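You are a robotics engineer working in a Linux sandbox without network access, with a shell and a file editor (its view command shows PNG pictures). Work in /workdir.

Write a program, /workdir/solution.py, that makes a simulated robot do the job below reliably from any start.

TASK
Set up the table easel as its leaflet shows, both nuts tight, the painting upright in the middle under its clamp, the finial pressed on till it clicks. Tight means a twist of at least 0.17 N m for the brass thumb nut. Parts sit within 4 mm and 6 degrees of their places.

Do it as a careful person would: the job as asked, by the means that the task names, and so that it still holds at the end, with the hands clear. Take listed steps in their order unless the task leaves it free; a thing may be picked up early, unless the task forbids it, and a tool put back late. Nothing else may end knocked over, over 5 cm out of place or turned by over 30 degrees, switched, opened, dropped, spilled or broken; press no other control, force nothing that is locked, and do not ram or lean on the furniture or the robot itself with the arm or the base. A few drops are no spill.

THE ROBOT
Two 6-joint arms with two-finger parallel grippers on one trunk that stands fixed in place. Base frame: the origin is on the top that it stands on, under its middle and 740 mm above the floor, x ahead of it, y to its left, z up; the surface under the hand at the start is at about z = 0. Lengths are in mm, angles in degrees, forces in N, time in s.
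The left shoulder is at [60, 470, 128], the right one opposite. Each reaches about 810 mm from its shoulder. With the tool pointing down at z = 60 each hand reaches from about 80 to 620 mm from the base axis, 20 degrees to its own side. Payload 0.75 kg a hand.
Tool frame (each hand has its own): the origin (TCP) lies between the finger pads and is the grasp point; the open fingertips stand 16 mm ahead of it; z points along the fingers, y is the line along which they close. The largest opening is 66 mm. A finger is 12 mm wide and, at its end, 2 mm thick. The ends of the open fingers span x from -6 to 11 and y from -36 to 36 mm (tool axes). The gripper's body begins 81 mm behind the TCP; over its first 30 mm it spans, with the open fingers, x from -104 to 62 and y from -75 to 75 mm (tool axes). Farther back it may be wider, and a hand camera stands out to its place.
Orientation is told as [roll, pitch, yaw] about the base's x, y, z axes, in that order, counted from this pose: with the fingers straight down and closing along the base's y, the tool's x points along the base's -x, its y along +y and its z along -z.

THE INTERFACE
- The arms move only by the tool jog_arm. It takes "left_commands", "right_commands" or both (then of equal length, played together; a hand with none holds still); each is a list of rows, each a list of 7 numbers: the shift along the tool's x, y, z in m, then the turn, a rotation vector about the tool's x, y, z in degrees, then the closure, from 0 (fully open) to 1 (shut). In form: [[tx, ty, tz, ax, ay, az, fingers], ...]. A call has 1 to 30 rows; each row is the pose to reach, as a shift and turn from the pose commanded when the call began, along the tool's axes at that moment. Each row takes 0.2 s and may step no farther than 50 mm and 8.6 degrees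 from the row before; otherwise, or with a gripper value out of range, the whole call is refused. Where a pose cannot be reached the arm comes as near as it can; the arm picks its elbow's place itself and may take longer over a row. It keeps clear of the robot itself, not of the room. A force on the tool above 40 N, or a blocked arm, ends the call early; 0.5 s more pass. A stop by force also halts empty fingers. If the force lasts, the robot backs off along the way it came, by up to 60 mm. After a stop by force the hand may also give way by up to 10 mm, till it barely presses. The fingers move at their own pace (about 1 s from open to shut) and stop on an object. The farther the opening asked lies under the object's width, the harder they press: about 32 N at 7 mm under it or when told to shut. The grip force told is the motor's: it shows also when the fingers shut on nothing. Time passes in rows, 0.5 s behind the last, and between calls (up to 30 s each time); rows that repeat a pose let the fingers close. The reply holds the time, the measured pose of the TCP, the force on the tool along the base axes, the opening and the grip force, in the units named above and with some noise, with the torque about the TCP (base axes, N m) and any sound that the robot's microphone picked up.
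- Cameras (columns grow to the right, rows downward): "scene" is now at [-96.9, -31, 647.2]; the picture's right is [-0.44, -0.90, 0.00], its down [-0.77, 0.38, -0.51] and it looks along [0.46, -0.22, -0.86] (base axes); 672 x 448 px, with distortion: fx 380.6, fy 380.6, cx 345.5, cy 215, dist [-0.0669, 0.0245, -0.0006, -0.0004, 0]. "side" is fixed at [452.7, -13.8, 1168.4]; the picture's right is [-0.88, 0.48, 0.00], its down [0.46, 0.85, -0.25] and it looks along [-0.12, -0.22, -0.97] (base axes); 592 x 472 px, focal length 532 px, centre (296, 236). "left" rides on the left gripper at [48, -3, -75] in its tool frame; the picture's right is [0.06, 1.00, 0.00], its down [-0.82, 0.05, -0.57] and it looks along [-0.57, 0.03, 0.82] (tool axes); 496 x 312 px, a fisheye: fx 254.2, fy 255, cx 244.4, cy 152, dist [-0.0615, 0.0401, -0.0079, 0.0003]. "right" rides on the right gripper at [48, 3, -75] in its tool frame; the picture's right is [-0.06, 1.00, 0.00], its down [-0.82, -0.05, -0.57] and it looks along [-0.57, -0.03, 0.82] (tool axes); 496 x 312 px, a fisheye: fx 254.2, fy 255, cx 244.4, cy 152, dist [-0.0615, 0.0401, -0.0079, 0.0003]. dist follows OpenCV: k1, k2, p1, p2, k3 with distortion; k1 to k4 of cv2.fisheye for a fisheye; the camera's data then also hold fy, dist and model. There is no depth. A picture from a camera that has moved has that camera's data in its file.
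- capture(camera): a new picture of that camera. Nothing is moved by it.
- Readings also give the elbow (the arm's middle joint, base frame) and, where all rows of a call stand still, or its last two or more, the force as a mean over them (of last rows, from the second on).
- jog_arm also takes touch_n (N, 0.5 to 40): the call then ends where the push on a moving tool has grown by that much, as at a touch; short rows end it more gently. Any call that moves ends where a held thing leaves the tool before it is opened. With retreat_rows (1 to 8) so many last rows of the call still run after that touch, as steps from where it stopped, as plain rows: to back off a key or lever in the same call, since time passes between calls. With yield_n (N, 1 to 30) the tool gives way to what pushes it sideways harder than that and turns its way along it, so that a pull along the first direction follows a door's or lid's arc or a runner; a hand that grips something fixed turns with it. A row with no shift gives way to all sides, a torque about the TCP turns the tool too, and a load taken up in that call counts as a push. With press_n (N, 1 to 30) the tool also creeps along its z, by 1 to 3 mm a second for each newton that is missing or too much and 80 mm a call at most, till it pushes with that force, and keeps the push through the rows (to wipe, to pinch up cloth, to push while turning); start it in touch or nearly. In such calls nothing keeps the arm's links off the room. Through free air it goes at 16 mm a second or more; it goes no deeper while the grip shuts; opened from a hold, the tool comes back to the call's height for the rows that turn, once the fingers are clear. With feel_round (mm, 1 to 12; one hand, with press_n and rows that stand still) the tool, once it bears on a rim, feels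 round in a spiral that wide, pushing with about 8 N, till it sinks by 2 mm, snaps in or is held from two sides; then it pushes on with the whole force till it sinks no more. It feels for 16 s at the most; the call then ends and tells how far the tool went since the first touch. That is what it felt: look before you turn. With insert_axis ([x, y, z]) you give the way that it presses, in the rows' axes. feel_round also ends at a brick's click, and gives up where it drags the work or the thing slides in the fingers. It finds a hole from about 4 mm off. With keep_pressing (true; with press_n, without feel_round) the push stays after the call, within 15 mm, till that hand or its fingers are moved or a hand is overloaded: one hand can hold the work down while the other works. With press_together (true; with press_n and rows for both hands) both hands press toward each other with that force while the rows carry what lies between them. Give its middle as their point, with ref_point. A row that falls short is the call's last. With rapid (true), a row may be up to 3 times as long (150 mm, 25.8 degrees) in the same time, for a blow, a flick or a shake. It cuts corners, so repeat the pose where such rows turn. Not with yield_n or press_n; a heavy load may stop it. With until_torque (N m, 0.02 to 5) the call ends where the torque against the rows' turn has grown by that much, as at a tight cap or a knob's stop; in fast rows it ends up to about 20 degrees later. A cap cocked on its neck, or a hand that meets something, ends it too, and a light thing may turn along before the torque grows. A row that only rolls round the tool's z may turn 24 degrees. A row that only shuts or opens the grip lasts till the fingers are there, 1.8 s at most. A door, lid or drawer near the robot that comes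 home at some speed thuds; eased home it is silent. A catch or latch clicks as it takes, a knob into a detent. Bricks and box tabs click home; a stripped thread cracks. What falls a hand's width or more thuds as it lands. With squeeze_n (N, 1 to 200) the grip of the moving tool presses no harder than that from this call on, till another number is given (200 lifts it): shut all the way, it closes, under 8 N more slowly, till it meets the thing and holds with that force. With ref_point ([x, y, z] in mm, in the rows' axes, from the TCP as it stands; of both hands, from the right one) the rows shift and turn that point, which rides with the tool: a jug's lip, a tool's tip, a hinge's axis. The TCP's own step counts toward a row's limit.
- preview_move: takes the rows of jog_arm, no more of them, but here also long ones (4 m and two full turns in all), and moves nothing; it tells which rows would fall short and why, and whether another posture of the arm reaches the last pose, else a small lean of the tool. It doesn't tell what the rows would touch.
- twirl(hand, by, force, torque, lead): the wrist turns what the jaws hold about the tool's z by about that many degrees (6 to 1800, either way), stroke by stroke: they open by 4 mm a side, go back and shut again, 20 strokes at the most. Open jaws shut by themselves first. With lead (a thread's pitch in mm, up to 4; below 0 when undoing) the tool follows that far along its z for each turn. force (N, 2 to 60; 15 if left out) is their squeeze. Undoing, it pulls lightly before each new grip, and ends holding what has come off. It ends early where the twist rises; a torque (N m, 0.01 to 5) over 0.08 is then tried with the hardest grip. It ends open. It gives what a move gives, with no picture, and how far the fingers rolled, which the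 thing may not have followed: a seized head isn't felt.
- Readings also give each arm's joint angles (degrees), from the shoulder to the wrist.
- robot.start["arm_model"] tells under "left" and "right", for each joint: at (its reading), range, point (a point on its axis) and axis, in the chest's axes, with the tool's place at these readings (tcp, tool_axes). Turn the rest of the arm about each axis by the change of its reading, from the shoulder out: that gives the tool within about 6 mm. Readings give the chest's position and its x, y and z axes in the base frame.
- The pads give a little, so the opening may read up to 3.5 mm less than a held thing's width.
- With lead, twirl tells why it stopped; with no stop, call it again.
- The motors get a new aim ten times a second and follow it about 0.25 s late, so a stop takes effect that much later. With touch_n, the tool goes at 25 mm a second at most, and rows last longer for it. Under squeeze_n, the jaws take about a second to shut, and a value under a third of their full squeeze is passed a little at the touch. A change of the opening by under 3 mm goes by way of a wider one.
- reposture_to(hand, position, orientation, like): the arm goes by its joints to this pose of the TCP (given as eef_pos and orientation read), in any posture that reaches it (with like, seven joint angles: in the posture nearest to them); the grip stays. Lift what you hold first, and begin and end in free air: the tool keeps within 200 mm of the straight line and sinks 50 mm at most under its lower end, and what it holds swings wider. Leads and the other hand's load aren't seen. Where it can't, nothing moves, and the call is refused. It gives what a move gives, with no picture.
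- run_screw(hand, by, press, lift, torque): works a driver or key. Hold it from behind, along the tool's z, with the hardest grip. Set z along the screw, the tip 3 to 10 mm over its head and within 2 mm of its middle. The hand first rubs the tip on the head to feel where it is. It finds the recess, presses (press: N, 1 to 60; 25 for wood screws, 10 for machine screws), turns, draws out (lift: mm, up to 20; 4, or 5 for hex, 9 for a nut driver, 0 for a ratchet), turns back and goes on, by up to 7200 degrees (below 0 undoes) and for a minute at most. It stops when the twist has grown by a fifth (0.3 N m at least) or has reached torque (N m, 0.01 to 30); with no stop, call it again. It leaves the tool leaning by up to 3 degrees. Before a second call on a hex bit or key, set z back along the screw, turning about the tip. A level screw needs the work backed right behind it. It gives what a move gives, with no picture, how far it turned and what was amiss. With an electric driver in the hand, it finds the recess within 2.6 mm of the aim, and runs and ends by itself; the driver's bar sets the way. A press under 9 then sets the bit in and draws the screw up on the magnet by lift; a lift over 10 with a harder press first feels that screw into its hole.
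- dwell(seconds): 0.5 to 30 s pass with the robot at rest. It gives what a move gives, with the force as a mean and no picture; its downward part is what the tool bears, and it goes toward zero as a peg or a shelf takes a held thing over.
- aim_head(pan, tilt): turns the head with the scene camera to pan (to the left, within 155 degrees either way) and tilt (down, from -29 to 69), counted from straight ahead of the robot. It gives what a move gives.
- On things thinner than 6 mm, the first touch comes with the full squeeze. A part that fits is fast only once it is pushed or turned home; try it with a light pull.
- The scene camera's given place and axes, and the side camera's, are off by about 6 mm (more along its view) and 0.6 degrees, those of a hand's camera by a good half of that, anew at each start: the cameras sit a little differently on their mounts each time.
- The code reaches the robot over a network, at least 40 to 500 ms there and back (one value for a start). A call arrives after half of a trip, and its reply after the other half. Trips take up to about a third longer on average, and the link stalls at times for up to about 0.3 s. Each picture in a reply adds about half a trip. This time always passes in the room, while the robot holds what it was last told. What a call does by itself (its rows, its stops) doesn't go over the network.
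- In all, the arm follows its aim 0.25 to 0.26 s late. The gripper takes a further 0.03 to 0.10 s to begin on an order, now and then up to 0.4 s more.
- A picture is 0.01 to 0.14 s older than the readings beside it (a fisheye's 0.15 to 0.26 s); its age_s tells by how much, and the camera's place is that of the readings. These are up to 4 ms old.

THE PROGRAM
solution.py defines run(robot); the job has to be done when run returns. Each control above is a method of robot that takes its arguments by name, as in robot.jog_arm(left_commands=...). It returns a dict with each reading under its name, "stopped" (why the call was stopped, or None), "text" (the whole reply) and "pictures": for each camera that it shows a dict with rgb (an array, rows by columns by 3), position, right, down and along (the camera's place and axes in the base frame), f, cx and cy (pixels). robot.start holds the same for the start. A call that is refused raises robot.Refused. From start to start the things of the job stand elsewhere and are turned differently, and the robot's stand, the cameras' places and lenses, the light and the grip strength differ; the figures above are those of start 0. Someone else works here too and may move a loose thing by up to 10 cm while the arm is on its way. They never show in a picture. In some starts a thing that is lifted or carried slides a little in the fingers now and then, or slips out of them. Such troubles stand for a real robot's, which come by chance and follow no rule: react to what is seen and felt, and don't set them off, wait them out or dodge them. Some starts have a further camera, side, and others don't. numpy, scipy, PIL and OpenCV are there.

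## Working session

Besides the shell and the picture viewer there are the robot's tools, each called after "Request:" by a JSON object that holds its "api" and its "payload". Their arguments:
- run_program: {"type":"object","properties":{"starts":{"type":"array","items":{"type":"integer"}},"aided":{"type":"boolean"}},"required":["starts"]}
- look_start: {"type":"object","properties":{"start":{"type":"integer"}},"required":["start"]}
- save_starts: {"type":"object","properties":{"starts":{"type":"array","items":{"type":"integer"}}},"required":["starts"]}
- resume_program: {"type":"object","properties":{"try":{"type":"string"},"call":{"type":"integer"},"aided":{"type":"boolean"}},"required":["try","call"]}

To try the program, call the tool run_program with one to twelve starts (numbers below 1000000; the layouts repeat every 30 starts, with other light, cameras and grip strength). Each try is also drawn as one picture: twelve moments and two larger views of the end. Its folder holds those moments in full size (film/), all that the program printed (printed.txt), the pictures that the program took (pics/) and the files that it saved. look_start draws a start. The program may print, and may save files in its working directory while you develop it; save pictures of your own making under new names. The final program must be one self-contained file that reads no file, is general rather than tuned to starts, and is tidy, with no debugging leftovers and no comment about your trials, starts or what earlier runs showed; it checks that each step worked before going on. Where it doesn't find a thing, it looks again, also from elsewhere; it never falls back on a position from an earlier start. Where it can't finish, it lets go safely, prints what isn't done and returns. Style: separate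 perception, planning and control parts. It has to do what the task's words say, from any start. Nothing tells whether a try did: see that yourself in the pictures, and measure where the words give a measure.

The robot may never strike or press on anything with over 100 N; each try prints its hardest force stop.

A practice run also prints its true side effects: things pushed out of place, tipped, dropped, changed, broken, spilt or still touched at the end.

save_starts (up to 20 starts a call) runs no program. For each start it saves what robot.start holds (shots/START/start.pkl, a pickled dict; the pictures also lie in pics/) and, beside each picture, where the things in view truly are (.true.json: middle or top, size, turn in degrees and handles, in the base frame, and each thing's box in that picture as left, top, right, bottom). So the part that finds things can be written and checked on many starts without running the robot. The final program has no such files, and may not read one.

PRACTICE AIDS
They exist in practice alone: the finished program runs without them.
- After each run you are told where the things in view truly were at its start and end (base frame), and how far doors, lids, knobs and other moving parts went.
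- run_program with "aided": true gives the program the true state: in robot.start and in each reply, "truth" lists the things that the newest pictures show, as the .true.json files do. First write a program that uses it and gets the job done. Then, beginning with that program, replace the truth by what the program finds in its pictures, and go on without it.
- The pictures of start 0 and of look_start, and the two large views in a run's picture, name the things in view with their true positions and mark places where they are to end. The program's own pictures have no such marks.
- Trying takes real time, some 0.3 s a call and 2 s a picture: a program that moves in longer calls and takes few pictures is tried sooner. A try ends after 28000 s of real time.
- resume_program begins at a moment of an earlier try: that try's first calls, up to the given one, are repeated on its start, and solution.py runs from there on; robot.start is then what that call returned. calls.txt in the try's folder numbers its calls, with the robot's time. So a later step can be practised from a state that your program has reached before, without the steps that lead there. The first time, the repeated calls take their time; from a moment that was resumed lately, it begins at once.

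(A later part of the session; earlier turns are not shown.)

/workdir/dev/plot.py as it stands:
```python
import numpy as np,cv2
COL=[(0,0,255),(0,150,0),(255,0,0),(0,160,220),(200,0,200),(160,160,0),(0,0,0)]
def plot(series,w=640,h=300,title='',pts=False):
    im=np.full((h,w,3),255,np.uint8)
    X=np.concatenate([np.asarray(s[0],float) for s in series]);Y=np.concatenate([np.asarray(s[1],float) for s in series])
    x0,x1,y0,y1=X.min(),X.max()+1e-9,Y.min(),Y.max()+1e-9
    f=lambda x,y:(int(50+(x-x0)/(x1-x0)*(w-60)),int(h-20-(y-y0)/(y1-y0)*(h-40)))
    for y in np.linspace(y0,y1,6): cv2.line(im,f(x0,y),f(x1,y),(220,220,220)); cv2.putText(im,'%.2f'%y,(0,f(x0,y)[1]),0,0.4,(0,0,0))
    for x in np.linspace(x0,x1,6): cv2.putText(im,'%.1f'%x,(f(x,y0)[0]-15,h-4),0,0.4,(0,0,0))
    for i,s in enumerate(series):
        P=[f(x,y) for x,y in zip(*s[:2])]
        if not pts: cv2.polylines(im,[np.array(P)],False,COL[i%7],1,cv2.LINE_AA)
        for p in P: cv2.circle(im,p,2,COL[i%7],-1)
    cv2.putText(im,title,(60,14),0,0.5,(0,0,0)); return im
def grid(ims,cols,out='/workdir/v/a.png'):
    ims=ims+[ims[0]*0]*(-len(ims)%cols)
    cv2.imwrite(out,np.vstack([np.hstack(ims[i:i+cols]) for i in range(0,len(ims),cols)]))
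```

```bash
cd /workdir; ls; ls src dev runs; wc -l src/*.py; cat src/p00_head.py src/p10_geometry.py
```

```text
dev
pics
runs
shots
solution.py
src
start0
v
dev:
__pycache__
cam.py
errdata.pkl
errfit0.py
errfit1.py
errfit2.py
errfit3.py
fing.pkl
fing0.py
fing1.py
fit_b.py
fit_c.py
fit_d.py
fr.py
fr2.py
fr3.py
kin.py
lib.py
mos.py
mot.py
plot.py
surv.py
tab.py
tab2.py
top.py
zoom.py

runs:
003_start9
004_start2
005_start2
006_start10
006_start23
007_start0
007_start10
007_start13
007_start17
007_start21
007_start23
007_start26
007_start5
008_start0
008_start10
008_start13
008_start17
008_start23
008_start5
009_start0
009_start10
010_start13
011_start10
012_start13
012_start5

src:
p00_head.py
p10_geometry.py
p15_robot.py
p20_parts.py
p30_vision.py
p50_arm.py
    7 src/p00_head.py
  303 src/p10_geometry.py
  102 src/p15_robot.py
    4 src/p20_parts.py
  211 src/p30_vision.py
   91 src/p50_arm.py
  718 total
import collections
import itertools

import cv2
import numpy as np
from scipy.spatial import ConvexHull
from scipy.spatial.transform import Rotation
# ----------------------------------------------------------------------------
# Geometry: poses, solids and shapes (mm, degrees, 4 x 4 matrices)
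# ----------------------------------------------------------------------------
X, Y, Z = np.eye(3)


def turn(vector):
    """Rotation matrix of a rotation vector."""
    return cv2.Rodrigues(np.radians(np.asarray(vector, float)))[0]


def turn_vector(matrix):
    sine = np.array([matrix[2, 1] - matrix[1, 2], matrix[0, 2] - matrix[2, 0], matrix[1, 0] - matrix[0, 1]]) / 2
    cosine = (matrix[0, 0] + matrix[1, 1] + matrix[2, 2] - 1) / 2
    if cosine < -0.99:
        return Rotation.from_matrix(matrix[:3, :3]).as_rotvec(degrees=True)
    return np.degrees(np.arctan2(np.linalg.norm(sine), cosine)) * unit(sine)


def pose(position=(0, 0, 0), rotation=None):
    result = np.eye(4)
    result[:3, 3] = position
    if rotation is not None:
        result[:3, :3] = rotation[:3, :3]
    return result


def shift(x=0.0, y=0.0, z=0.0):
    return pose((x, y, z))


def spin(axis, angle):
    return pose(rotation=turn(axis * angle))


def inverse(frame):
    return pose(-frame[:3, :3].T @ frame[:3, 3], frame[:3, :3].T)


def apply(frame, points):
    return np.asarray(points, float) @ frame[:3, :3].T + frame[:3, 3]


def from_twist(twist):
    return pose(twist[:3], turn(twist[3:]))


def to_twist(frame):
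    return np.r_[frame[:3, 3], turn_vector(frame)]


def difference(frame, other):
    """The shift and turn that take other to frame, along the axes that both are told in."""
    return np.r_[frame[:3, 3] - other[:3, 3], turn_vector(frame[:3, :3] @ other[:3, :3].T)]


def moved(frame, offset):
    """The frame shifted along the axes that it is told in."""
    return pose(frame[:3, 3] + offset, frame)


def blend(start, end, share):
    swing = turn_vector(start[:3, :3].T @ end[:3, :3])
    return pose(start[:3, 3] + share * (end[:3, 3] - start[:3, 3]), start[:3, :3] @ turn(share * swing))


def lying(x, y, yaw, z=0.0):
    return pose((x, y, z), turn(Z * yaw))


def yaw_of(frame):
    return np.degrees(np.arctan2(frame[1, 0], frame[0, 0]))


def angle_between(a, b):
    return np.degrees(np.arctan2(np.linalg.norm(np.cross(a, b)), np.dot(a, b)))


def wrapped(angle, period=360.0):
    return (angle + period / 2) % period - period / 2


def unit(vectors):
    return vectors / np.maximum(np.linalg.norm(vectors, axis=-1, keepdims=True), 1e-12)


class Convex:
    """A convex solid: its planes, and points along its creases with the two faces that meet there."""

    SPACING = 2.0

    def __init__(self, normals, offsets, creases, frame, rings=()):
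        frame = np.eye(4) if frame is None else frame
        rotation = frame[:3, :3]
        self.frame = frame
        self.normals = np.asarray(normals, float) @ rotation.T
        self.offsets = np.asarray(offsets, float) + self.normals @ frame[:3, 3]
        self.points = apply(frame, creases[0])
        self.tangents, self.face_a, self.face_b = (part @ rotation.T for part in creases[1:])
        self.rings = np.array(rings, float)
        self.bounds = np.array([creases[0].min(axis=0), creases[0].max(axis=0)])

    def distance(self, points):
        """Signed distance, exact before the faces and a lower bound elsewhere."""
        return (points @ self.normals.T - self.offsets).max(axis=-1)

    def span(self, origins, directions):
        """Where rays enter and leave the solid."""
        rate = directions @ self.normals.T
        rate[np.abs(rate) < 1e-9] = 1e-9
        reach = (self.offsets - origins @ self.normals.T) / rate
        return np.where(rate < 0, reach, -np.inf).max(axis=1), np.where(rate > 0, reach, np.inf).min(axis=1)

    def outline(self, eye):
        """Points, tangents and normals where the sight from eye grazes a turned solid."""
        eye = apply(inverse(self.frame), eye)
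        bearing, away = np.arctan2(eye[1], eye[0]), max(np.hypot(eye[0], eye[1]), 1e-6)
        radius, height, slope = self.rings.T
        cosine = (radius + slope * (eye[2] - height)) / away
        radius, height, slope, cosine = (part[np.abs(cosine) < 1] for part in (radius, height, slope, cosine))
        angle = np.r_[bearing + np.arccos(cosine), bearing - np.arccos(cosine)]
        radius, height, slope = np.tile([radius, height, slope], 2)
        points = np.c_[radius * np.cos(angle), radius * np.sin(angle), height]
        normals = unit(np.c_[np.cos(angle), np.sin(angle), -slope])
        tangents = unit(np.cross(normals, points - eye))
        rotation = self.frame[:3, :3]
        return apply(self.frame, points), tangents @ rotation.T, normals @ rotation.T


def spread(length, spacing):
    """Evenly spaced shares of a length that keep off its ends."""
    count = int(np.clip(round(length / spacing), 2, 48))
    return (np.arange(count) + 0.7) / (count + 0.4)


def block(xs, ys, zs, frame=None):
    limits = np.array([xs, ys, zs], float)
    axes, creases = np.eye(3), []
    for along in range(3):
        a, b = (along + 1) % 3, (along + 2) % 3
        low, high = limits[along]
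        for i, j in itertools.product((0, 1), repeat=2):
            for share in spread(high - low, Convex.SPACING):
                point = axes[along] * (low + share * (high - low)) + axes[a] * limits[a, i] + axes[b] * limits[b, j]
                creases.append((point, axes[along], axes[a] * (2 * i - 1), axes[b] * (2 * j - 1)))
    normals, offsets = np.r_[axes, -axes], np.r_[limits[:, 1], -limits[:, 0]]
    return Convex(normals, offsets, np.array(creases).transpose(1, 0, 2), frame)


def bar(width, depth, zs, x=0.0, y=0.0, frame=None):
    return block((x - width / 2, x + width / 2), (y - depth / 2, y + depth / 2), zs, frame)


def turned(profile, frame=None, sides=16):
    """A convex solid of revolution about z, from its (radius, height) profile, bottom to top."""
    profile = np.array(profile, float)
    around = np.arange(sides) * 2 * np.pi / sides
    normals, offsets, rings, creases = [Z, -Z], [profile[-1, 1], -profile[0, 1]], [], []
    for (r0, z0), (r1, z1) in zip(profile, profile[1:]):
        slope = (r1 - r0) / (z1 - z0)
        side = unit(np.c_[np.cos(around), np.sin(around), np.full(sides, -slope)])
        normals.extend(side)
        offsets.extend([(0.99 * r0 - slope * z0) / np.hypot(1, slope)] * sides)
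        for share in spread(np.hypot(r1 - r0, z1 - z0), Convex.SPACING):
            rings.append((r0 + share * (r1 - r0), z0 + share * (z1 - z0), slope))
    for (radius, height), face in ((profile[0], -Z), (profile[-1], Z)):
        count = int(np.clip(2 * np.pi * radius / Convex.SPACING, 16, 48))
        for angle in np.arange(count) * 2 * np.pi / count:
            out = np.array([np.cos(angle), np.sin(angle), 0])
            creases.append((radius * out + height * Z, np.cross(Z, out), out, face))
    return Convex(normals, offsets, np.array(creases).transpose(1, 0, 2), frame, rings)


def rod(diameter, zs, x=0.0, y=0.0, frame=None):
    place = shift(x, y) if frame is None else frame @ shift(x, y)
    return turned([(diameter / 2, zs[0]), (diameter / 2, zs[1])], place)


def hull(points):
    """The convex solid round some points; it has no edges to show."""
    planes = ConvexHull(points).equations
    return Convex(planes[:, :3], -planes[:, 3], [points, 0 * points, 0 * points, 0 * points], None)


class Bulk:
    """The room that something takes up, as boxes: their frames and half sizes."""

    FAR = 60.0

    def __init__(self, frames=np.zeros((0, 4, 4)), halves=np.zeros((0, 3))):
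        self.frames, self.halves = frames, halves

    @classmethod
    def of(cls, *limits):
        """Boxes from their (low, high) limits along x, y and z."""
        limits = np.array(limits, float)
        return cls(np.array([pose(middle) for middle in limits.mean(axis=2)]), np.ptp(limits, axis=2) / 2)

    @classmethod
    def joined(cls, bulks):
        bulks = [cls(), *bulks]
        return cls(np.concatenate([bulk.frames for bulk in bulks]), np.concatenate([bulk.halves for bulk in bulks]))

    def at(self, frame):
        return Bulk(frame @ self.frames, self.halves)

    def grown(self, margin):
        return Bulk(self.frames, self.halves + margin)

    def lowest(self):
        return (self.frames[:, 2, 3] - (np.abs(self.frames[:, 2, :3]) * self.halves).sum(axis=1)).min(initial=np.inf)

    def gap(self, other):
        """A lower bound of the distance to the other boxes, from their separating axes; FAR at the most."""
        between = other.frames[None, :, :3, 3] - self.frames[:, None, :3, 3]
        radii = np.linalg.norm(self.halves, axis=1)[:, None] + np.linalg.norm(other.halves, axis=1)
        mine, theirs = np.nonzero(np.linalg.norm(between, axis=2) < radii + self.FAR)
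        a, b = self.frames[mine, :3, :3], other.frames[theirs, :3, :3]
        rows_a, rows_b = np.swapaxes(a, 1, 2), np.swapaxes(b, 1, 2)
        crossed = unit(np.cross(rows_a[:, :, None], rows_b[:, None]).reshape(-1, 9, 3))
        axes = np.concatenate([rows_a, rows_b, crossed], axis=1)
        gaps = (np.abs(axes @ between[mine, theirs, :, None]) - np.abs(axes @ a) @ self.halves[mine, :, None]
                - np.abs(axes @ b) @ other.halves[theirs, :, None])
        gaps[np.linalg.norm(axes, axis=2) < 0.5] = -np.inf
        return gaps.max(axis=(1, 2), initial=-np.inf).min(initial=self.FAR)


class Shape:
    """A rigid part: convex solids with convex holes cut out of them."""

    def __init__(self, solids, holes=()):
        self.solids, self.holes = list(solids), list(holes)
        pieces = self.solids + self.holes
        points, tangents, face_a, face_b = (np.concatenate([getattr(piece, name) for piece in pieces])
                                            for name in ("points", "tangents", "face_a", "face_b"))
        corners = [unit(i * face_a + j * face_b) for i, j in itertools.product((1, -1), repeat=2)]
        filled = np.array([self.contains(points + 0.4 * corner) for corner in corners])
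        self.is_crease = filled.sum(axis=0) % 2 == 1
        outward = unit(sum(np.where(inside[:, None], -corner, corner) for inside, corner in zip(filled, corners)))
        self.points, self.tangents, self.outward = (part[self.is_crease] for part in (points, tangents, outward))
        hull = np.concatenate([solid.points for solid in self.solids])
        self.low, self.high = hull.min(axis=0), hull.max(axis=0)
        self.centre = (self.low + self.high) / 2
        self.radius = np.linalg.norm(self.high - self.low) / 2
        self.bulk = Bulk(np.array([solid.frame @ pose(solid.bounds.mean(axis=0)) for solid in self.solids]),
                         np.array([np.ptp(solid.bounds, axis=0) / 2 for solid in self.solids]))

    def distance(self, points):
        return np.min([solid.distance(points) for solid in self.solids], axis=0)

    def contains(self, points):
        inside = self.distance(points) < 0
        for hole in self.holes:
            inside &= hole.distance(points) > 0
        return inside

    def edges(self, eye):
        """Creases and round outlines as they may show from eye: points, tangents, outward directions."""
        parts = [(self.points, self.tangents, self.outward)]
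        for solid in self.solids:
            if len(solid.rings):
                points, tangents, normals = solid.outline(eye)
                free = ~self.contains(points + 0.3 * normals)
                parts.append((points[free], tangents[free], normals[free]))
        return tuple(np.concatenate(part) for part in zip(*parts))

    def hides(self, points, eye):
        """Whether the shape lies between the points and the eye."""
        directions = eye - points
        length = np.linalg.norm(directions, axis=1)
        directions = directions / length[:, None]
        hidden = np.zeros(len(points), bool)
        near = np.linalg.norm(np.cross(self.centre - points, directions), axis=1) < self.radius
        if not near.any():
            return hidden
        points, directions, length = points[near], directions[near], length[near]
        gaps = [hole.span(points, directions) for hole in self.holes]
        for solid in self.solids:
            enter, leave = solid.span(points, directions)
            enter, leave = np.maximum(enter, 0), np.minimum(leave, length)
            through = leave - enter
            for gap_in, gap_out in gaps:
                through = through - np.maximum(np.minimum(leave, gap_out) - np.maximum(enter, gap_in), 0)
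            hidden[near] |= through > 0.05
        return hidden


class Wires:
    """Straight edges that are known to show, such as those of the fingers in the hand's own camera."""

    def __init__(self, segments):
        points, tangents = [], []
        for start, end in np.array(segments, float):
            shares = spread(np.linalg.norm(end - start), 1.0)
            points.append(start + shares[:, None] * (end - start))
            tangents.append(np.tile(unit(end - start), (len(shares), 1)))
        self.points, self.tangents = np.concatenate(points), np.concatenate(tangents)

    def edges(self, eye):
        return self.points, self.tangents, 0 * self.points

    def hides(self, points, eye):
        return np.zeros(len(points), bool)
```

```bash
cd /workdir; cat src/p15_robot.py src/p20_parts.py
```

```text
# ----------------------------------------------------------------------------
# The robot's build: kinematics, bulk and hand cameras
# ----------------------------------------------------------------------------
SIDES = ("right", "left")
SHOULDER = {"right": np.array([60.0, -470.0, 128.0]), "left": np.array([60.0, 470.0, 128.0])}
JOINT_SIGNS = {"right": np.ones(6), "left": np.array([-1.0, 1, 1, -1, 1, -1])}
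ELBOW_BEND, UPPER_ARM, FOREARM, HAND = 59.55, 300.0, 300.0, 199.7
JOINT_RANGES = np.array([[-120, 120], [-45, 67], [20, 165], [-140, 140], [12, 123], [-171, 171]], float)
POINTING_DOWN = spin(Y, 180)
FULL_OPENING = 66.0
PINCH = np.array([3.5, 0.0, 10.0])
"""The point between the fingers, a little behind their tips, that is put on a part's grasp point."""


def link_frames(side, joints):
    """Frames of the waist, upper arm, elbow, forearm, wrist and tool."""
    waist = pose(SHOULDER[side]) @ spin(Z, joints[0])
    upper = waist @ spin(Y, joints[1])
    elbow = upper @ shift(ELBOW_BEND, 0, UPPER_ARM) @ spin(Y, joints[2] - 90)
    fore = elbow @ spin(X, joints[3])
    wrist = fore @ shift(FOREARM) @ spin(Y, joints[4])
    return waist, upper, elbow, fore, wrist, wrist @ spin(X, joints[5]) @ shift(HAND) @ spin(Y, 90)


def tool_at(side, joints):
    return link_frames(side, joints)[-1]


def joint_rates(side, joints):
    """How the tool shifts and turns (base axes) for a degree of each joint."""
    frames = link_frames(side, joints)
    axes = np.array([frame[:3, column] for frame, column in zip(frames, (2, 1, 1, 0, 1, 2))])
    levers = np.array([frames[-1][:3, 3] - frame[:3, 3] for frame in frames])
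    return np.r_[np.radians(np.cross(axes, levers)).T, axes.T]


def joints_for(side, tool):
    """The elbow-up joint angles that put the tool there, or None beyond the arm's length."""
    wrist = tool[:3, 3] - HAND * tool[:3, 2] - SHOULDER[side]
    reach, upper = np.linalg.norm(wrist), np.hypot(ELBOW_BEND, UPPER_ARM)
    if not 60 < reach < upper + FOREARM - 0.1:
        return None
    bend = np.arctan2(ELBOW_BEND, UPPER_ARM)
    at_shoulder = np.arccos((upper ** 2 + reach ** 2 - FOREARM ** 2) / (2 * upper * reach))
    at_elbow = np.arccos((upper ** 2 + FOREARM ** 2 - reach ** 2) / (2 * upper * FOREARM))
    arm = np.degrees([np.arctan2(wrist[1], wrist[0]), np.arccos(wrist[2] / reach) - at_shoulder - bend,
                      np.pi - at_elbow + bend])
    rest = (turn(Z * arm[0]) @ turn(Y * (arm[1] + arm[2] - 90))).T @ tool[:3, :3] @ turn(Y * -90)
    hand = [np.arctan2(rest[1, 0], -rest[2, 0]), np.arccos(np.clip(rest[0, 0], -1, 1)),
            np.arctan2(rest[0, 1], rest[0, 2])]
    return np.r_[arm, np.degrees(hand)]


def sag_and_friction(side, joints):
    """By how much each joint hangs off its aim, and how far it trails a moving aim."""
    waist, _, elbow, _, wrist, tool = link_frames(side, joints)
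    levers = apply(inverse(waist), [elbow[:3, 3], wrist[:3, 3], apply(tool, -110 * Z)])[:, 0]
    load = levers @ (0.75, 0.35, 1.0) / 580
    return np.array([0, 1.15 * load, 0.35, 0, 0, 0]), np.array([0.15, 0.95 * abs(load), 0.4, 0.16, 0.22, 0.2])


UPPER_ARM_BULK = Bulk.of([(-35, 35), (-45, 45), (-30, 335)], [(0, 95), (-50, 50), (265, 335)])
FOREARM_BULK = Bulk.of([(0, 200), (-45, 45), (-32, 32)], [(200, 325), (-48, 48), (-35, 35)])
WRIST_BULK = Bulk.of([(-25, 75), (-42, 42), (-45, 45)])
PEDESTAL_BULK = Bulk.of([(-85, 85), (-85, 85), (-128, 30)])
HAND_BULK = Bulk.of([(-32, 32), (-75, 75), (-111, -69)], [(-40, 30), (-32, 32), (-170, -111)],
                    [(-106, -32), (-25, 25), (-142, -88)], [(20, 64), (-13, 13), (-96, -67)])
FINGER_SLICES = np.array([[(-4, 10), (0, 5), (8, 17)], [(-8, 13), (0.5, 10), (-3, 8)], [(-13, 16), (1.5, 16), (-16, -3)],
                          [(-19, 20), (3, 24), (-32, -16)], [(-26, 27), (4, 42), (-69, -32)]], float)
FINGER_BULKS = [Bulk.of(*(FINGER_SLICES * np.array([1, sign, 1])[:, None])) for sign in (1, -1)]


def fingers_bulk(opening):
    return Bulk.joined(bulk.at(shift(y=sign * opening / 2)) for bulk, sign in zip(FINGER_BULKS, (1, -1)))


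def arm_bulk(side, joints, hand):
    """The bulk of an arm's links, with that of the hand as given in the tool's axes."""
    _, upper, _, fore, wrist, tool = link_frames(side, joints)
    return Bulk.joined([UPPER_ARM_BULK.at(upper), FOREARM_BULK.at(fore), WRIST_BULK.at(wrist), hand.at(tool)])


def camera_mount(sign):
    axes = np.array([[0.06 * sign, 0.998, 0], [-0.817, 0.049 * sign, -0.575], [-0.574, 0.034 * sign, 0.818]])
    return pose((48, -3 * sign, -75), Rotation.from_matrix(axes.T).as_matrix())


NOMINAL_MOUNT = {"right": camera_mount(-1), "left": camera_mount(1)}
FINGER_LINES = np.array([[[8.52, 33.35, 17.51], [-1.18, 32.96, 16.44]], [[-3.0, 33.53, 16.44], [-24.69, 39.27, -47.38]],
                         [[6.24, 39.42, 18.35], [16.06, 58.2, -28.59]], [[4.78, 40.09, -26.55], [8.69, 40.96, -43.65]],
                         [[10.22, 40.52, -43.8], [18.56, 42.23, -52.8]], [[17.83, 41.6, -55.02], [6.51, 41.44, -55.13]]])
OPEN_FINGERS = Wires(np.r_[FINGER_LINES, FINGER_LINES * (1, -1, 1)])
FINGER_HULLS = ([(9.5, -0.5, 18.5), (-2, -0.5, 18), (9.5, 2, 18.5), (-2, 2, 18), (22, 4, -38), (22, 17, -25),
                 (22, 24, -38), (-25, 5.5, -52), (-25, 24, -52)],
                [(21, 3.5, -37), (27, 4.5, -45), (27, 5, -56), (21, 25, -37), (27, 25, -45), (27, 25, -56), (-25, 5.5, -52),
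                 (-25, 25, -52), (22, 6, -82), (-22, 6, -82), (22, 40, -82), (-22, 40, -82)])
FINGERS = [Shape([hull(np.multiply(points, (1, sign, 1))) for points in FINGER_HULLS]) for sign in (1, -1)]


def finger_blockers(mount, opening):
    """The fingers as things that hide others, in the hand camera's axes."""
    return [(finger, inverse(mount) @ shift(y=sign * opening / 2)) for finger, sign in zip(FINGERS, (1, -1))]
BEAM = shift(0, 22.5, 50) @ spin(X, -10)
BASE = Shape([bar(224, 165, (0, 20)), bar(150, 34, (-38, 0), frame=BEAM)],
             [bar(17, 17, (-25, 0), x, 0, BEAM) for x in (-50, 50)]
             + [rod(9, (4, 20), 68, -60.5), rod(9, (4, 20), 96, -36.5), rod(42, (8.5, 20), -75, -52.5)])
```

```bash
cd /workdir; cat src/p30_vision.py src/p50_arm.py; cat dev/lib.py; cat solution.py
```

```text
# ----------------------------------------------------------------------------
# Perception: lenses, and the fit of a shape's edges to a picture
# ----------------------------------------------------------------------------
class View:
    """One picture with its lens. Points are given in the camera's own axes."""

    ZOOM = 2
    GAMMA = 2.2

    def __init__(self, picture):
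        self.rgb = np.asarray(picture["rgb"], np.float32)
        self.size = np.array(self.rgb.shape[1::-1])
        self.focal = np.array([picture["f"], picture.get("fy", picture["f"])], float)
        self.centre = np.array([picture["cx"], picture["cy"]], float)
        self.fisheye = picture.get("model") == "fisheye"
        self.dist = np.array(picture.get("dist", np.zeros(5)), float)
        u, _, vt = np.linalg.svd(np.array([picture["right"], picture["down"], picture["along"]], float).T)
        self.pose = pose(picture["position"], u @ vt)
        red, green, blue = np.moveaxis(cv2.GaussianBlur((self.rgb / 255) ** self.GAMMA, (0, 0), 0.6), 2, 0)
        channels = np.dstack([(red + green + blue) / 3, red - blue, green - (red + blue) / 2])
        self.level = self.GAMMA * (cv2.GaussianBlur(channels[..., 0], (0, 0), 1.5) + 0.18 ** self.GAMMA)
        large = cv2.resize(channels, None, fx=self.ZOOM, fy=self.ZOOM, interpolation=cv2.INTER_CUBIC)
        self.slopes = [cv2.Sobel(large, cv2.CV_32F, i, 1 - i, scale=self.ZOOM / 8) for i in (1, 0)]

    def _fisheye_gain(self, angle):
        return np.polyval(np.r_[self.dist[3::-1], 1], angle ** 2)

    def _distort(self, x, y):
        k1, k2, p1, p2, k3 = self.dist
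        r2 = np.minimum(x * x + y * y, 4.0)
        gain = 1 + r2 * (k1 + r2 * (k2 + r2 * k3))
        return x * gain + 2 * p1 * x * y + p2 * (r2 + 2 * x * x), y * gain + p1 * (r2 + 2 * y * y) + 2 * p2 * x * y

    def project(self, points):
        x, y, z = np.moveaxis(points, -1, 0)
        if self.fisheye:
            off_axis = np.maximum(np.hypot(x, y), 1e-9)
            angle = np.minimum(np.arctan2(off_axis, z), 1.4)
            scale = angle * self._fisheye_gain(angle) / off_axis
            x, y = x * scale, y * scale
        else:
            x, y = self._distort(x / np.maximum(z, 1e-3), y / np.maximum(z, 1e-3))
        return np.stack([x, y], axis=-1) * self.focal + self.centre

    def rays(self, pixels):
        seen_x, seen_y = np.moveaxis((np.asarray(pixels, float) - self.centre) / self.focal, -1, 0)
        if self.fisheye:
            seen = angle = np.maximum(np.hypot(seen_x, seen_y), 1e-9)
            for _ in range(8):
                angle = seen / self._fisheye_gain(angle)
            return np.stack([seen_x * np.sin(angle) / seen, seen_y * np.sin(angle) / seen, np.cos(angle)], axis=-1)
        x, y = seen_x, seen_y
        for _ in range(10):
            bent_x, bent_y = self._distort(x, y)
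            x, y = x + seen_x - bent_x, y + seen_y - bent_y
        return unit(np.stack([x, y, np.ones_like(x)], axis=-1))

    def shows(self, pixels, margin=3):
        inside = np.all((pixels > margin) & (pixels < self.size - 1 - margin), axis=-1)
        if self.fisheye:
            inside &= np.linalg.norm((pixels - self.centre) / self.focal, axis=-1) < 0.97
        return inside

    def colours(self, pixels):
        return sample(self.rgb, pixels)

    def edge_strength(self, pixels, normals):
        """How sharply the colour changes across the normals, and only across them, at rows of pixels."""
        along_x, along_y = (sample(slope, (pixels + 0.5) * self.ZOOM - 0.5) for slope in self.slopes)
        nx, ny = normals[..., :1], normals[..., 1:]
        across = np.linalg.norm(along_x * nx + along_y * ny, axis=-1)
        along = np.linalg.norm(along_y * nx - along_x * ny, axis=-1)
        return np.maximum(across - 0.7 * along, 0)

    def edge_merit(self, pixels, normals):
        contrast = self.edge_strength(pixels, normals) / sample(self.level, pixels)
        return contrast / (contrast + CLEAR_EDGE) * self.shows(pixels)


FAINT_EDGE, CLEAR_EDGE = 0.018, 0.07


def sample(image, pixels):
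    """The image's values at an array of (column, row) places."""
    flat = np.asarray(pixels, np.float32).reshape(-1, 2)
    width = 4096
    grid = np.resize(flat, (len(flat) // width + 1, width, 2))
    values = cv2.remap(image, grid, None, cv2.INTER_LINEAR, borderMode=cv2.BORDER_REPLICATE)
    return values.reshape((-1,) + image.shape[2:])[:len(flat)].reshape(np.shape(pixels)[:-1] + image.shape[2:])


def visible_edges(view, shape, frame, blockers=()):
    """Edge points and tangents (in the shape's axes) that the view shows with the shape at frame."""
    eye = inverse(frame)[:3, 3]
    points, tangents, outward = shape.edges(eye)
    keep = view.shows(view.project(apply(frame, points)))
    keep &= np.linalg.norm(np.cross(tangents, unit(eye - points)), axis=1) > 0.2
    points, tangents, lifted = points[keep], tangents[keep], (points + 0.15 * outward)[keep]
    hidden = shape.hides(lifted, eye)
    for other, other_frame in blockers:
        relative = inverse(other_frame) @ frame
        hidden |= other.hides(apply(relative, lifted), apply(relative, eye))
    return points[~hidden], tangents[~hidden]


def edge_pixels(view, frames, points, tangents):
    """Where edge points lie in the picture, and the normals there; for one frame or a stack of them."""
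    rotation, position = np.swapaxes(frames[..., :3, :3], -1, -2), frames[..., None, :3, 3]
    pixels = view.project(points @ rotation + position)
    along = unit(view.project((points + 0.2 * tangents) @ rotation + position) - pixels)
    return pixels, np.stack([-along[..., 1], along[..., 0]], axis=-1)


def find_edges(view, pixels, normals, reach):
    """For each pixel, the offset along its normal to the likeliest edge, and that edge's clearness (0 to 1)."""
    steps = np.arange(-reach - 0.5, reach + 0.75, 0.5)
    places = pixels[:, None] + steps[:, None] * normals[:, None]
    strength = view.edge_strength(places, normals[:, None])
    before, at, after = strength[:, :-2], strength[:, 1:-1], strength[:, 2:]
    contrast = at / sample(view.level, places[:, 1:-1])
    merit = ((at >= before) & (at > after)) * np.sqrt(contrast) * np.exp(-0.5 * (steps[1:-1] / (0.7 * reach)) ** 2)
    rows, best = np.arange(len(pixels)), merit.argmax(axis=1)
    before, at, after = before[rows, best], at[rows, best], after[rows, best]
    offsets = steps[1:-1][best] + 0.25 * (after - before) / np.maximum(2 * at - before - after, 1e-6)
    clearness = np.clip((contrast[rows, best] - FAINT_EDGE) / (CLEAR_EDGE - FAINT_EDGE), 0, 1) * (merit[rows, best] > 0)
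    return np.where(clearness > 0, offsets, 0), clearness


def edge_rates(view, frame, points, normals):
    """How the edge pixels move along their normals with a twist of the shape in its own axes."""
    step = 0.01
    pixels = view.project(apply(frame, points))
    nudged = [view.project(apply(frame @ from_twist(step * twist), points)) for twist in np.eye(6)]
    return np.stack([((other - pixels) * normals).sum(axis=1) / step for other in nudged], axis=1)


def spreads(*sigmas):
    return np.diag(np.square(np.array(sigmas, float)))


def carried(covariance, frame):
    """A twist's covariance, told anew for a frame that rides along and lies at frame."""
    back = frame[:3, :3].T
    lever = np.cross(np.eye(3), frame[:3, 3]).T * np.pi / 180
    adjoint = np.block([[back, back @ lever], [np.zeros((3, 3)), back]])
    return adjoint @ covariance @ adjoint.T


Fit = collections.namedtuple("Fit", "frame covariance share count")


def fit_shape(view, shape, guess, covariance, blockers=(), start=None, reaches=(5, 3.5, 2.5, 2, 1.5)):
    """Lays the shape's edges on the picture's. The guess and its covariance weigh in as prior knowledge.

    The fit tells the frame, its covariance, and the share and count of edge points that were matched.
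    """
    prior = np.linalg.inv(covariance)
    frame = guess if start is None else start
    information, matched = prior, np.zeros(1)
    for reach in reaches:
        points, tangents = visible_edges(view, shape, frame, blockers)
        if len(points) < 8:
            return Fit(guess, covariance, 0.0, 0)
        pixels, normals = edge_pixels(view, frame, points, tangents)
        offsets, clearness = find_edges(view, pixels, normals, reach)
        rates = edge_rates(view, frame, points, normals)
        away = to_twist(inverse(guess) @ frame)
        twist = np.zeros(6)
        for softness in np.array([0.7, 0.45, 0.3, 0.3]) * reach:
            weights = clearness / (1 + ((offsets - rates @ twist) / softness) ** 2) ** 2
            information = prior + rates.T @ (rates * weights[:, None])
            twist = np.linalg.solve(information, rates.T @ (weights * offsets) - prior @ away)
        frame = frame @ from_twist(twist)
        matched = (clearness > 0.1) & (np.abs(offsets - rates @ twist) < 0.8)
    return Fit(frame, np.linalg.inv(information), matched.mean(), int(matched.sum()))


def search_shape(view, shape, guess, covariance, blockers=(), tries=3):
    """Like fit_shape, for a guess that may be far off: slides and turns the edges over the picture first."""
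    points, tangents = visible_edges(view, shape, guess, blockers)
    if len(points) < 8:
        return Fit(guess, covariance, 0.0, 0)
    every = max(1, len(points) // 130)
    points, tangents = points[::every], tangents[::every]
    middle = points.mean(axis=0)
    centre = apply(guess, middle)
    pixel = view.project(centre)
    nudged = [view.project(apply(guess @ from_twist(0.01 * twist), middle)) for twist in np.eye(6)]
    rates = (np.array(nudged) - pixel).T / 0.01
    scatter = rates @ covariance @ rates.T + np.eye(2)
    extent = np.minimum(3 * np.sqrt(np.diag(scatter)), 45)
    slides = np.stack(np.meshgrid(*(np.arange(-side, side + 1, 1.5) for side in extent)), axis=-1).reshape(-1, 2)
    likelihood = np.exp(-0.015 * np.einsum("ni,ij,nj->n", slides, np.linalg.inv(scatter), slides))
    lever = np.sqrt(np.mean(np.sum((points - middle)[:, :2] ** 2, axis=1))) * view.focal[0] / np.linalg.norm(centre)
    step = np.degrees(2.0 / max(lever, 8))
    count = int(min(2.5 * np.sqrt(covariance[5, 5]), 45) / step)
    starts = []
    for yaw in np.arange(-count, count + 1) * step:
        frame = guess @ pose(middle) @ spin(Z, yaw) @ pose(-middle)
        pixels, normals = edge_pixels(view, frame, points, tangents)
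        scores = view.edge_merit(pixels + slides[:, None], normals).mean(axis=1) * likelihood
        for _ in range(tries):
            best = scores.argmax()
            offset = view.rays(pixel + slides[best]) * np.linalg.norm(centre) - centre
            starts.append((scores[best], moved(frame, offset)))
            scores = scores * (np.linalg.norm(slides - slides[best], axis=1) > 4)
    starts.sort(key=lambda start: -start[0])
    fits = [fit_shape(view, shape, guess, covariance, blockers, frame) for _, frame in starts[:tries]]
    prior = np.linalg.inv(covariance)
    aways = [to_twist(inverse(guess) @ fit.frame) for fit in fits]
    return max(zip(fits, aways), key=lambda pair: pair[0].share - 0.003 * pair[1] @ prior @ pair[1])[0]
# ----------------------------------------------------------------------------
# Control: one arm, led in joint space against its sag and friction
# ----------------------------------------------------------------------------
class Interrupted(Exception):
    """A move was ended by the robot itself: a force, a block, or a held thing that left the fingers."""


class Arm:
    """Joint angles and poses are the true ones here: the readings with the calibrated offsets added."""

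    ROWS_PER_CALL = 30
    RELAX = 1.0
    HOLD = 1

    def __init__(self, robot, side):
        self.robot, self.side = robot, side
        self.offsets, self.mount = np.zeros(6), NOMINAL_MOUNT[side]
        self.trim = np.zeros((2, 6))
        self.closure, self.sounds = 0.0, []
        self.read(robot.start)
        self.aim = tool_at(side, self.reading)

    @property
    def joints(self):
        return self.reading + self.offsets

    @property
    def tool(self):
        return tool_at(self.side, self.joints)

    def read(self, reply):
        """Takes up a reply; the joint angles are sharpened with the finer readings of the tool's pose."""
        self.reply = reply
        angles = np.delete(reply[self.side + "_joint angles"], 2) * JOINT_SIGNS[self.side]
        rotation = Rotation.from_euler("xyz", reply[self.side + "_orientation"], degrees=True).as_matrix()
        told = pose(reply[self.side + "_eef_pos"], rotation @ POINTING_DOWN[:3, :3])
        rates = joint_rates(self.side, angles)
        miss = difference(told, tool_at(self.side, angles))
        self.reading = angles + np.linalg.solve(rates.T @ rates + 1.5 * np.eye(6), rates.T @ miss)
        self.opening = float(reply[self.side + "_opening"])
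        self.force = np.array(reply[self.side + "_force"], float)

    def jog(self, aims, closure=None, **options):
        """Plays poses as the robot reckons them."""
        self.closure = self.closure if closure is None else closure
        for first in range(0, len(aims), self.ROWS_PER_CALL):
            part = aims[first:first + self.ROWS_PER_CALL]
            twists = [to_twist(inverse(self.aim) @ aim) for aim in part]
            rows = [[*map(float, twist[:3] / 1000), *map(float, twist[3:]), self.closure] for twist in twists]
            self.read(self.robot.jog_arm(**{self.side + "_commands": rows}, **options))
            self.aim = part[-1]
            if self.reply["stopped"]:
                self.aim = tool_at(self.side, self.reading)
                raise Interrupted(self.reply["stopped"])

    def aim_for(self, joints, heading):
        sag, friction = sag_and_friction(self.side, joints)
        trim = self.trim[0] * (1 - heading) / 2 + self.trim[1] * (1 + heading) / 2
        return tool_at(self.side, joints - self.offsets - sag + friction * heading + trim)

    def follow(self, path, learn=True, **options):
        """Leads the joints through the path, a row for each, and learns from where they end."""
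        heading, aims, start = np.zeros(6), [], self.joints
        for before, joints in zip([start, *path], path):
            heading = np.clip(heading + (joints - before) / 0.12, -1, 1)
            aims.append(self.aim_for(joints, heading))
        aims += [aims[-1]] * self.HOLD
        if self.RELAX:
            aims.append(self.aim_for(path[-1], heading * (1 - self.RELAX)))
        self.jog(within_row_limits(self.aim, aims), **options)
        if learn:
            miss = np.clip(path[-1] - self.joints, -0.5, 0.5)
            self.trim += 0.5 * miss * np.array([np.maximum(-heading, 0.3), np.maximum(heading, 0.3)])

    def reposture(self, joints):
        """Goes by the joints and so fixes the robot's commanded pose anew."""
        self.aim = self.aim_for(joints, np.zeros(6))
        angles = Rotation.from_matrix(self.aim[:3, :3] @ POINTING_DOWN[:3, :3].T).as_euler("xyz", degrees=True)
        like = np.insert(joints * JOINT_SIGNS[self.side], 2, 0)
        self.read(self.robot.reposture_to(hand=self.side, position=self.aim[:3, 3].tolist(),
                                          orientation=angles.tolist(), like=like.tolist()))


def within_row_limits(start, aims):
    """The poses, with others put between where a step is more than a row may take."""
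    result = []
    for before, aim in zip([start, *aims], aims):
        step = difference(aim, before)
        count = int(max(np.linalg.norm(step[:3]) / 46, np.linalg.norm(step[3:]) / 8)) + 1
        result += [blend(before, aim, (i + 1) / count) for i in range(count)]
    return result
import glob as _g, sys, os, pickle, json
sys.path.insert(0,'/workdir/dev')
for _f in sorted(_g.glob('/workdir/src/p*.py')): exec(compile(open(_f).read(),_f,'exec'))
import cam as C
from plot import plot, grid
np.set_printoptions(suppress=True,linewidth=200,precision=3)
def V(run,n,side='right'):
    d=_g.glob(f'/workdir/runs/{run}*')[0]
    return View(C.loadpic(f'{d}/pics/{n:03d}_{side}.png'))
def overlay(view,items,k=2,box=None,blockers=(),flip=False,gamma=1.0,label=None):
    im=cv2.resize((255*(view.rgb[:,:,::-1]/255)**gamma).astype(np.uint8),None,fx=k,fy=k,interpolation=cv2.INTER_CUBIC)
    cols=[(255,0,0),(0,0,255),(0,160,0),(255,0,255),(0,255,255),(255,255,0)]
    for i,(sh,fr) in enumerate(items):
        P,T=visible_edges(view,sh,fr,list(blockers)+[it for j,it in enumerate(items) if j!=i])
        if len(P)==0: continue
        for u in (view.project(apply(fr,P))+0.5)*k-0.5: cv2.circle(im,(int(u[0]*16),int(u[1]*16)),14,cols[i%6],-1,cv2.LINE_AA,4)
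    if box is not None:
        x,y,w,h=[int(v) for v in box]; x=int(np.clip(x,0,view.size[0]-w)); y=int(np.clip(y,0,view.size[1]-h)); im=im[y*k:(y+h)*k,x*k:(x+w)*k]
    im=np.ascontiguousarray(im[::-1,::-1] if flip else im)
    if label: cv2.putText(im,label,(4,16),0,0.55,(0,0,255),2)
    return im
def around(view,fr,p,w,h):
    u=view.project(apply(fr,p)); return (u[0]-w/2,u[1]-h/2,w,h)
def refine(make,par,obs,iters=4,reach=2.0,fixed=(),psig=3.0,verbose=True):
    """Joint fit of shape parameters and per-picture poses. obs: list of dict(view,frame,blockers,guess,cov)."""
    names=[k for k in par if k not in fixed]; par=dict(par); p0=dict(par)
    for it in range(iters):
        sh=make(**par); alts=[make(**dict(par,**{k:par[k]+0.02})) for k in names]
        n=len(names); H=np.eye(n)/psig**2; g=np.array([p0[k]-par[k] for k in names])/psig**2
        for o in obs:
            f=fit_shape(o['view'],sh,o['guess'],o['cov'],o.get('blockers',()),o['frame'],reaches=(reach,reach,1.5)); o['frame']=fr=f.frame; o['fit']=f; v=o['view']
            P,T=visible_edges(v,sh,fr,o.get('blockers',()))
            if len(P)<8: continue
            px,nm=edge_pixels(v,fr,P,T); off,cl=find_edges(v,px,nm,reach); J=edge_rates(v,fr,P,nm)
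            from scipy.spatial import cKDTree
            eye=inverse(fr)[:3,3]; K=[]
            for a in alts:
                Q,TQ,_=a.edges(eye); d,i=cKDTree(np.c_[Q,2*abs(TQ)]).query(np.c_[P,2*abs(T)]); D=Q[i]-P; D-=T*(D*T).sum(1)[:,None]; D[np.linalg.norm(D,axis=1)>0.15]=0
                K.append(((v.project(apply(fr,P+D))-px)*nm).sum(1)/0.02)
            K=np.array(K).T; w=cl/(1+(off/(0.4*reach))**2)**2
            A=J.T@(J*w[:,None])+np.linalg.inv(o['cov']); B=K.T@(J*w[:,None])
            H+=K.T@(K*w[:,None])-B@np.linalg.solve(A,B.T); g+=K.T@(w*off)-B@np.linalg.solve(A,J.T@(w*off)-np.linalg.solve(o['cov'],to_twist(inverse(o['guess'])@fr)))
        d=np.linalg.solve(H,g)
        for k,x in zip(names,d): par[k]+=x
    sd=np.sqrt(np.diag(np.linalg.inv(H)))
    if verbose: print('  '.join('%s=%.2f(%.2f)'%(k,par[k],s) for k,s in zip(names,sd)))
    return par
import sys; sys.path.insert(0,'/workdir/dev')
from lib import *
def run(robot):
    a=Arm(robot,'right'); rng=np.random.default_rng(0); log=[]
    def J(T): return joints_for('right',T)
    a.reposture(J(pose([*a.tool[:2,3],330],POINTING_DOWN)))
    def line(T,step):
        T0=a.tool; d=difference(T,T0); n=int(max(np.linalg.norm(d[:3])/step,np.linalg.norm(d[3:])/6))+1
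        return [J(blend(T0,T,(i+1)/n)) for i in range(n)]
    a.follow(line(pose([330,-180,300],POINTING_DOWN),30))
    for k in range(32):
        mode=k%4; Arm.RELAX=(0,1,0,.6)[mode]; Arm.HOLD=(0,1,1,0)[mode]
        T=pose([rng.uniform(280,380),rng.uniform(-250,-130),rng.uniform(130,190)],spin(Z,rng.uniform(-20,60))@spin(Y,10)@POINTING_DOWN)
        def rec(tag,G): log.append(dict(k=k,mode=mode,tag=tag,t=a.reply['t'],e=(inverse(G)@a.tool@[0,0,60,1])[:3]-[0,0,60],dq=a.joints-J(G),trim=a.trim.copy()))
        G=T@shift(z=-50); a.follow(line(G,30)); rec('far',G)
        G=T@shift(z=-12); a.follow(line(G,15)); rec('hover',G)
        G=T; a.follow(line(G,6)); rec('down',G)
        for i in range(3): a.follow([J(G)]); rec('s%d'%i,G)
        a.read(robot.dwell(seconds=1.5)); rec('wait',G)
        G=T@shift(z=5); a.follow(line(G,3)); rec('in',G)
        G=T@shift(z=-40); a.follow(line(G,8)); rec('up',G)
    pickle.dump(log,open('log.pkl','wb'))
```

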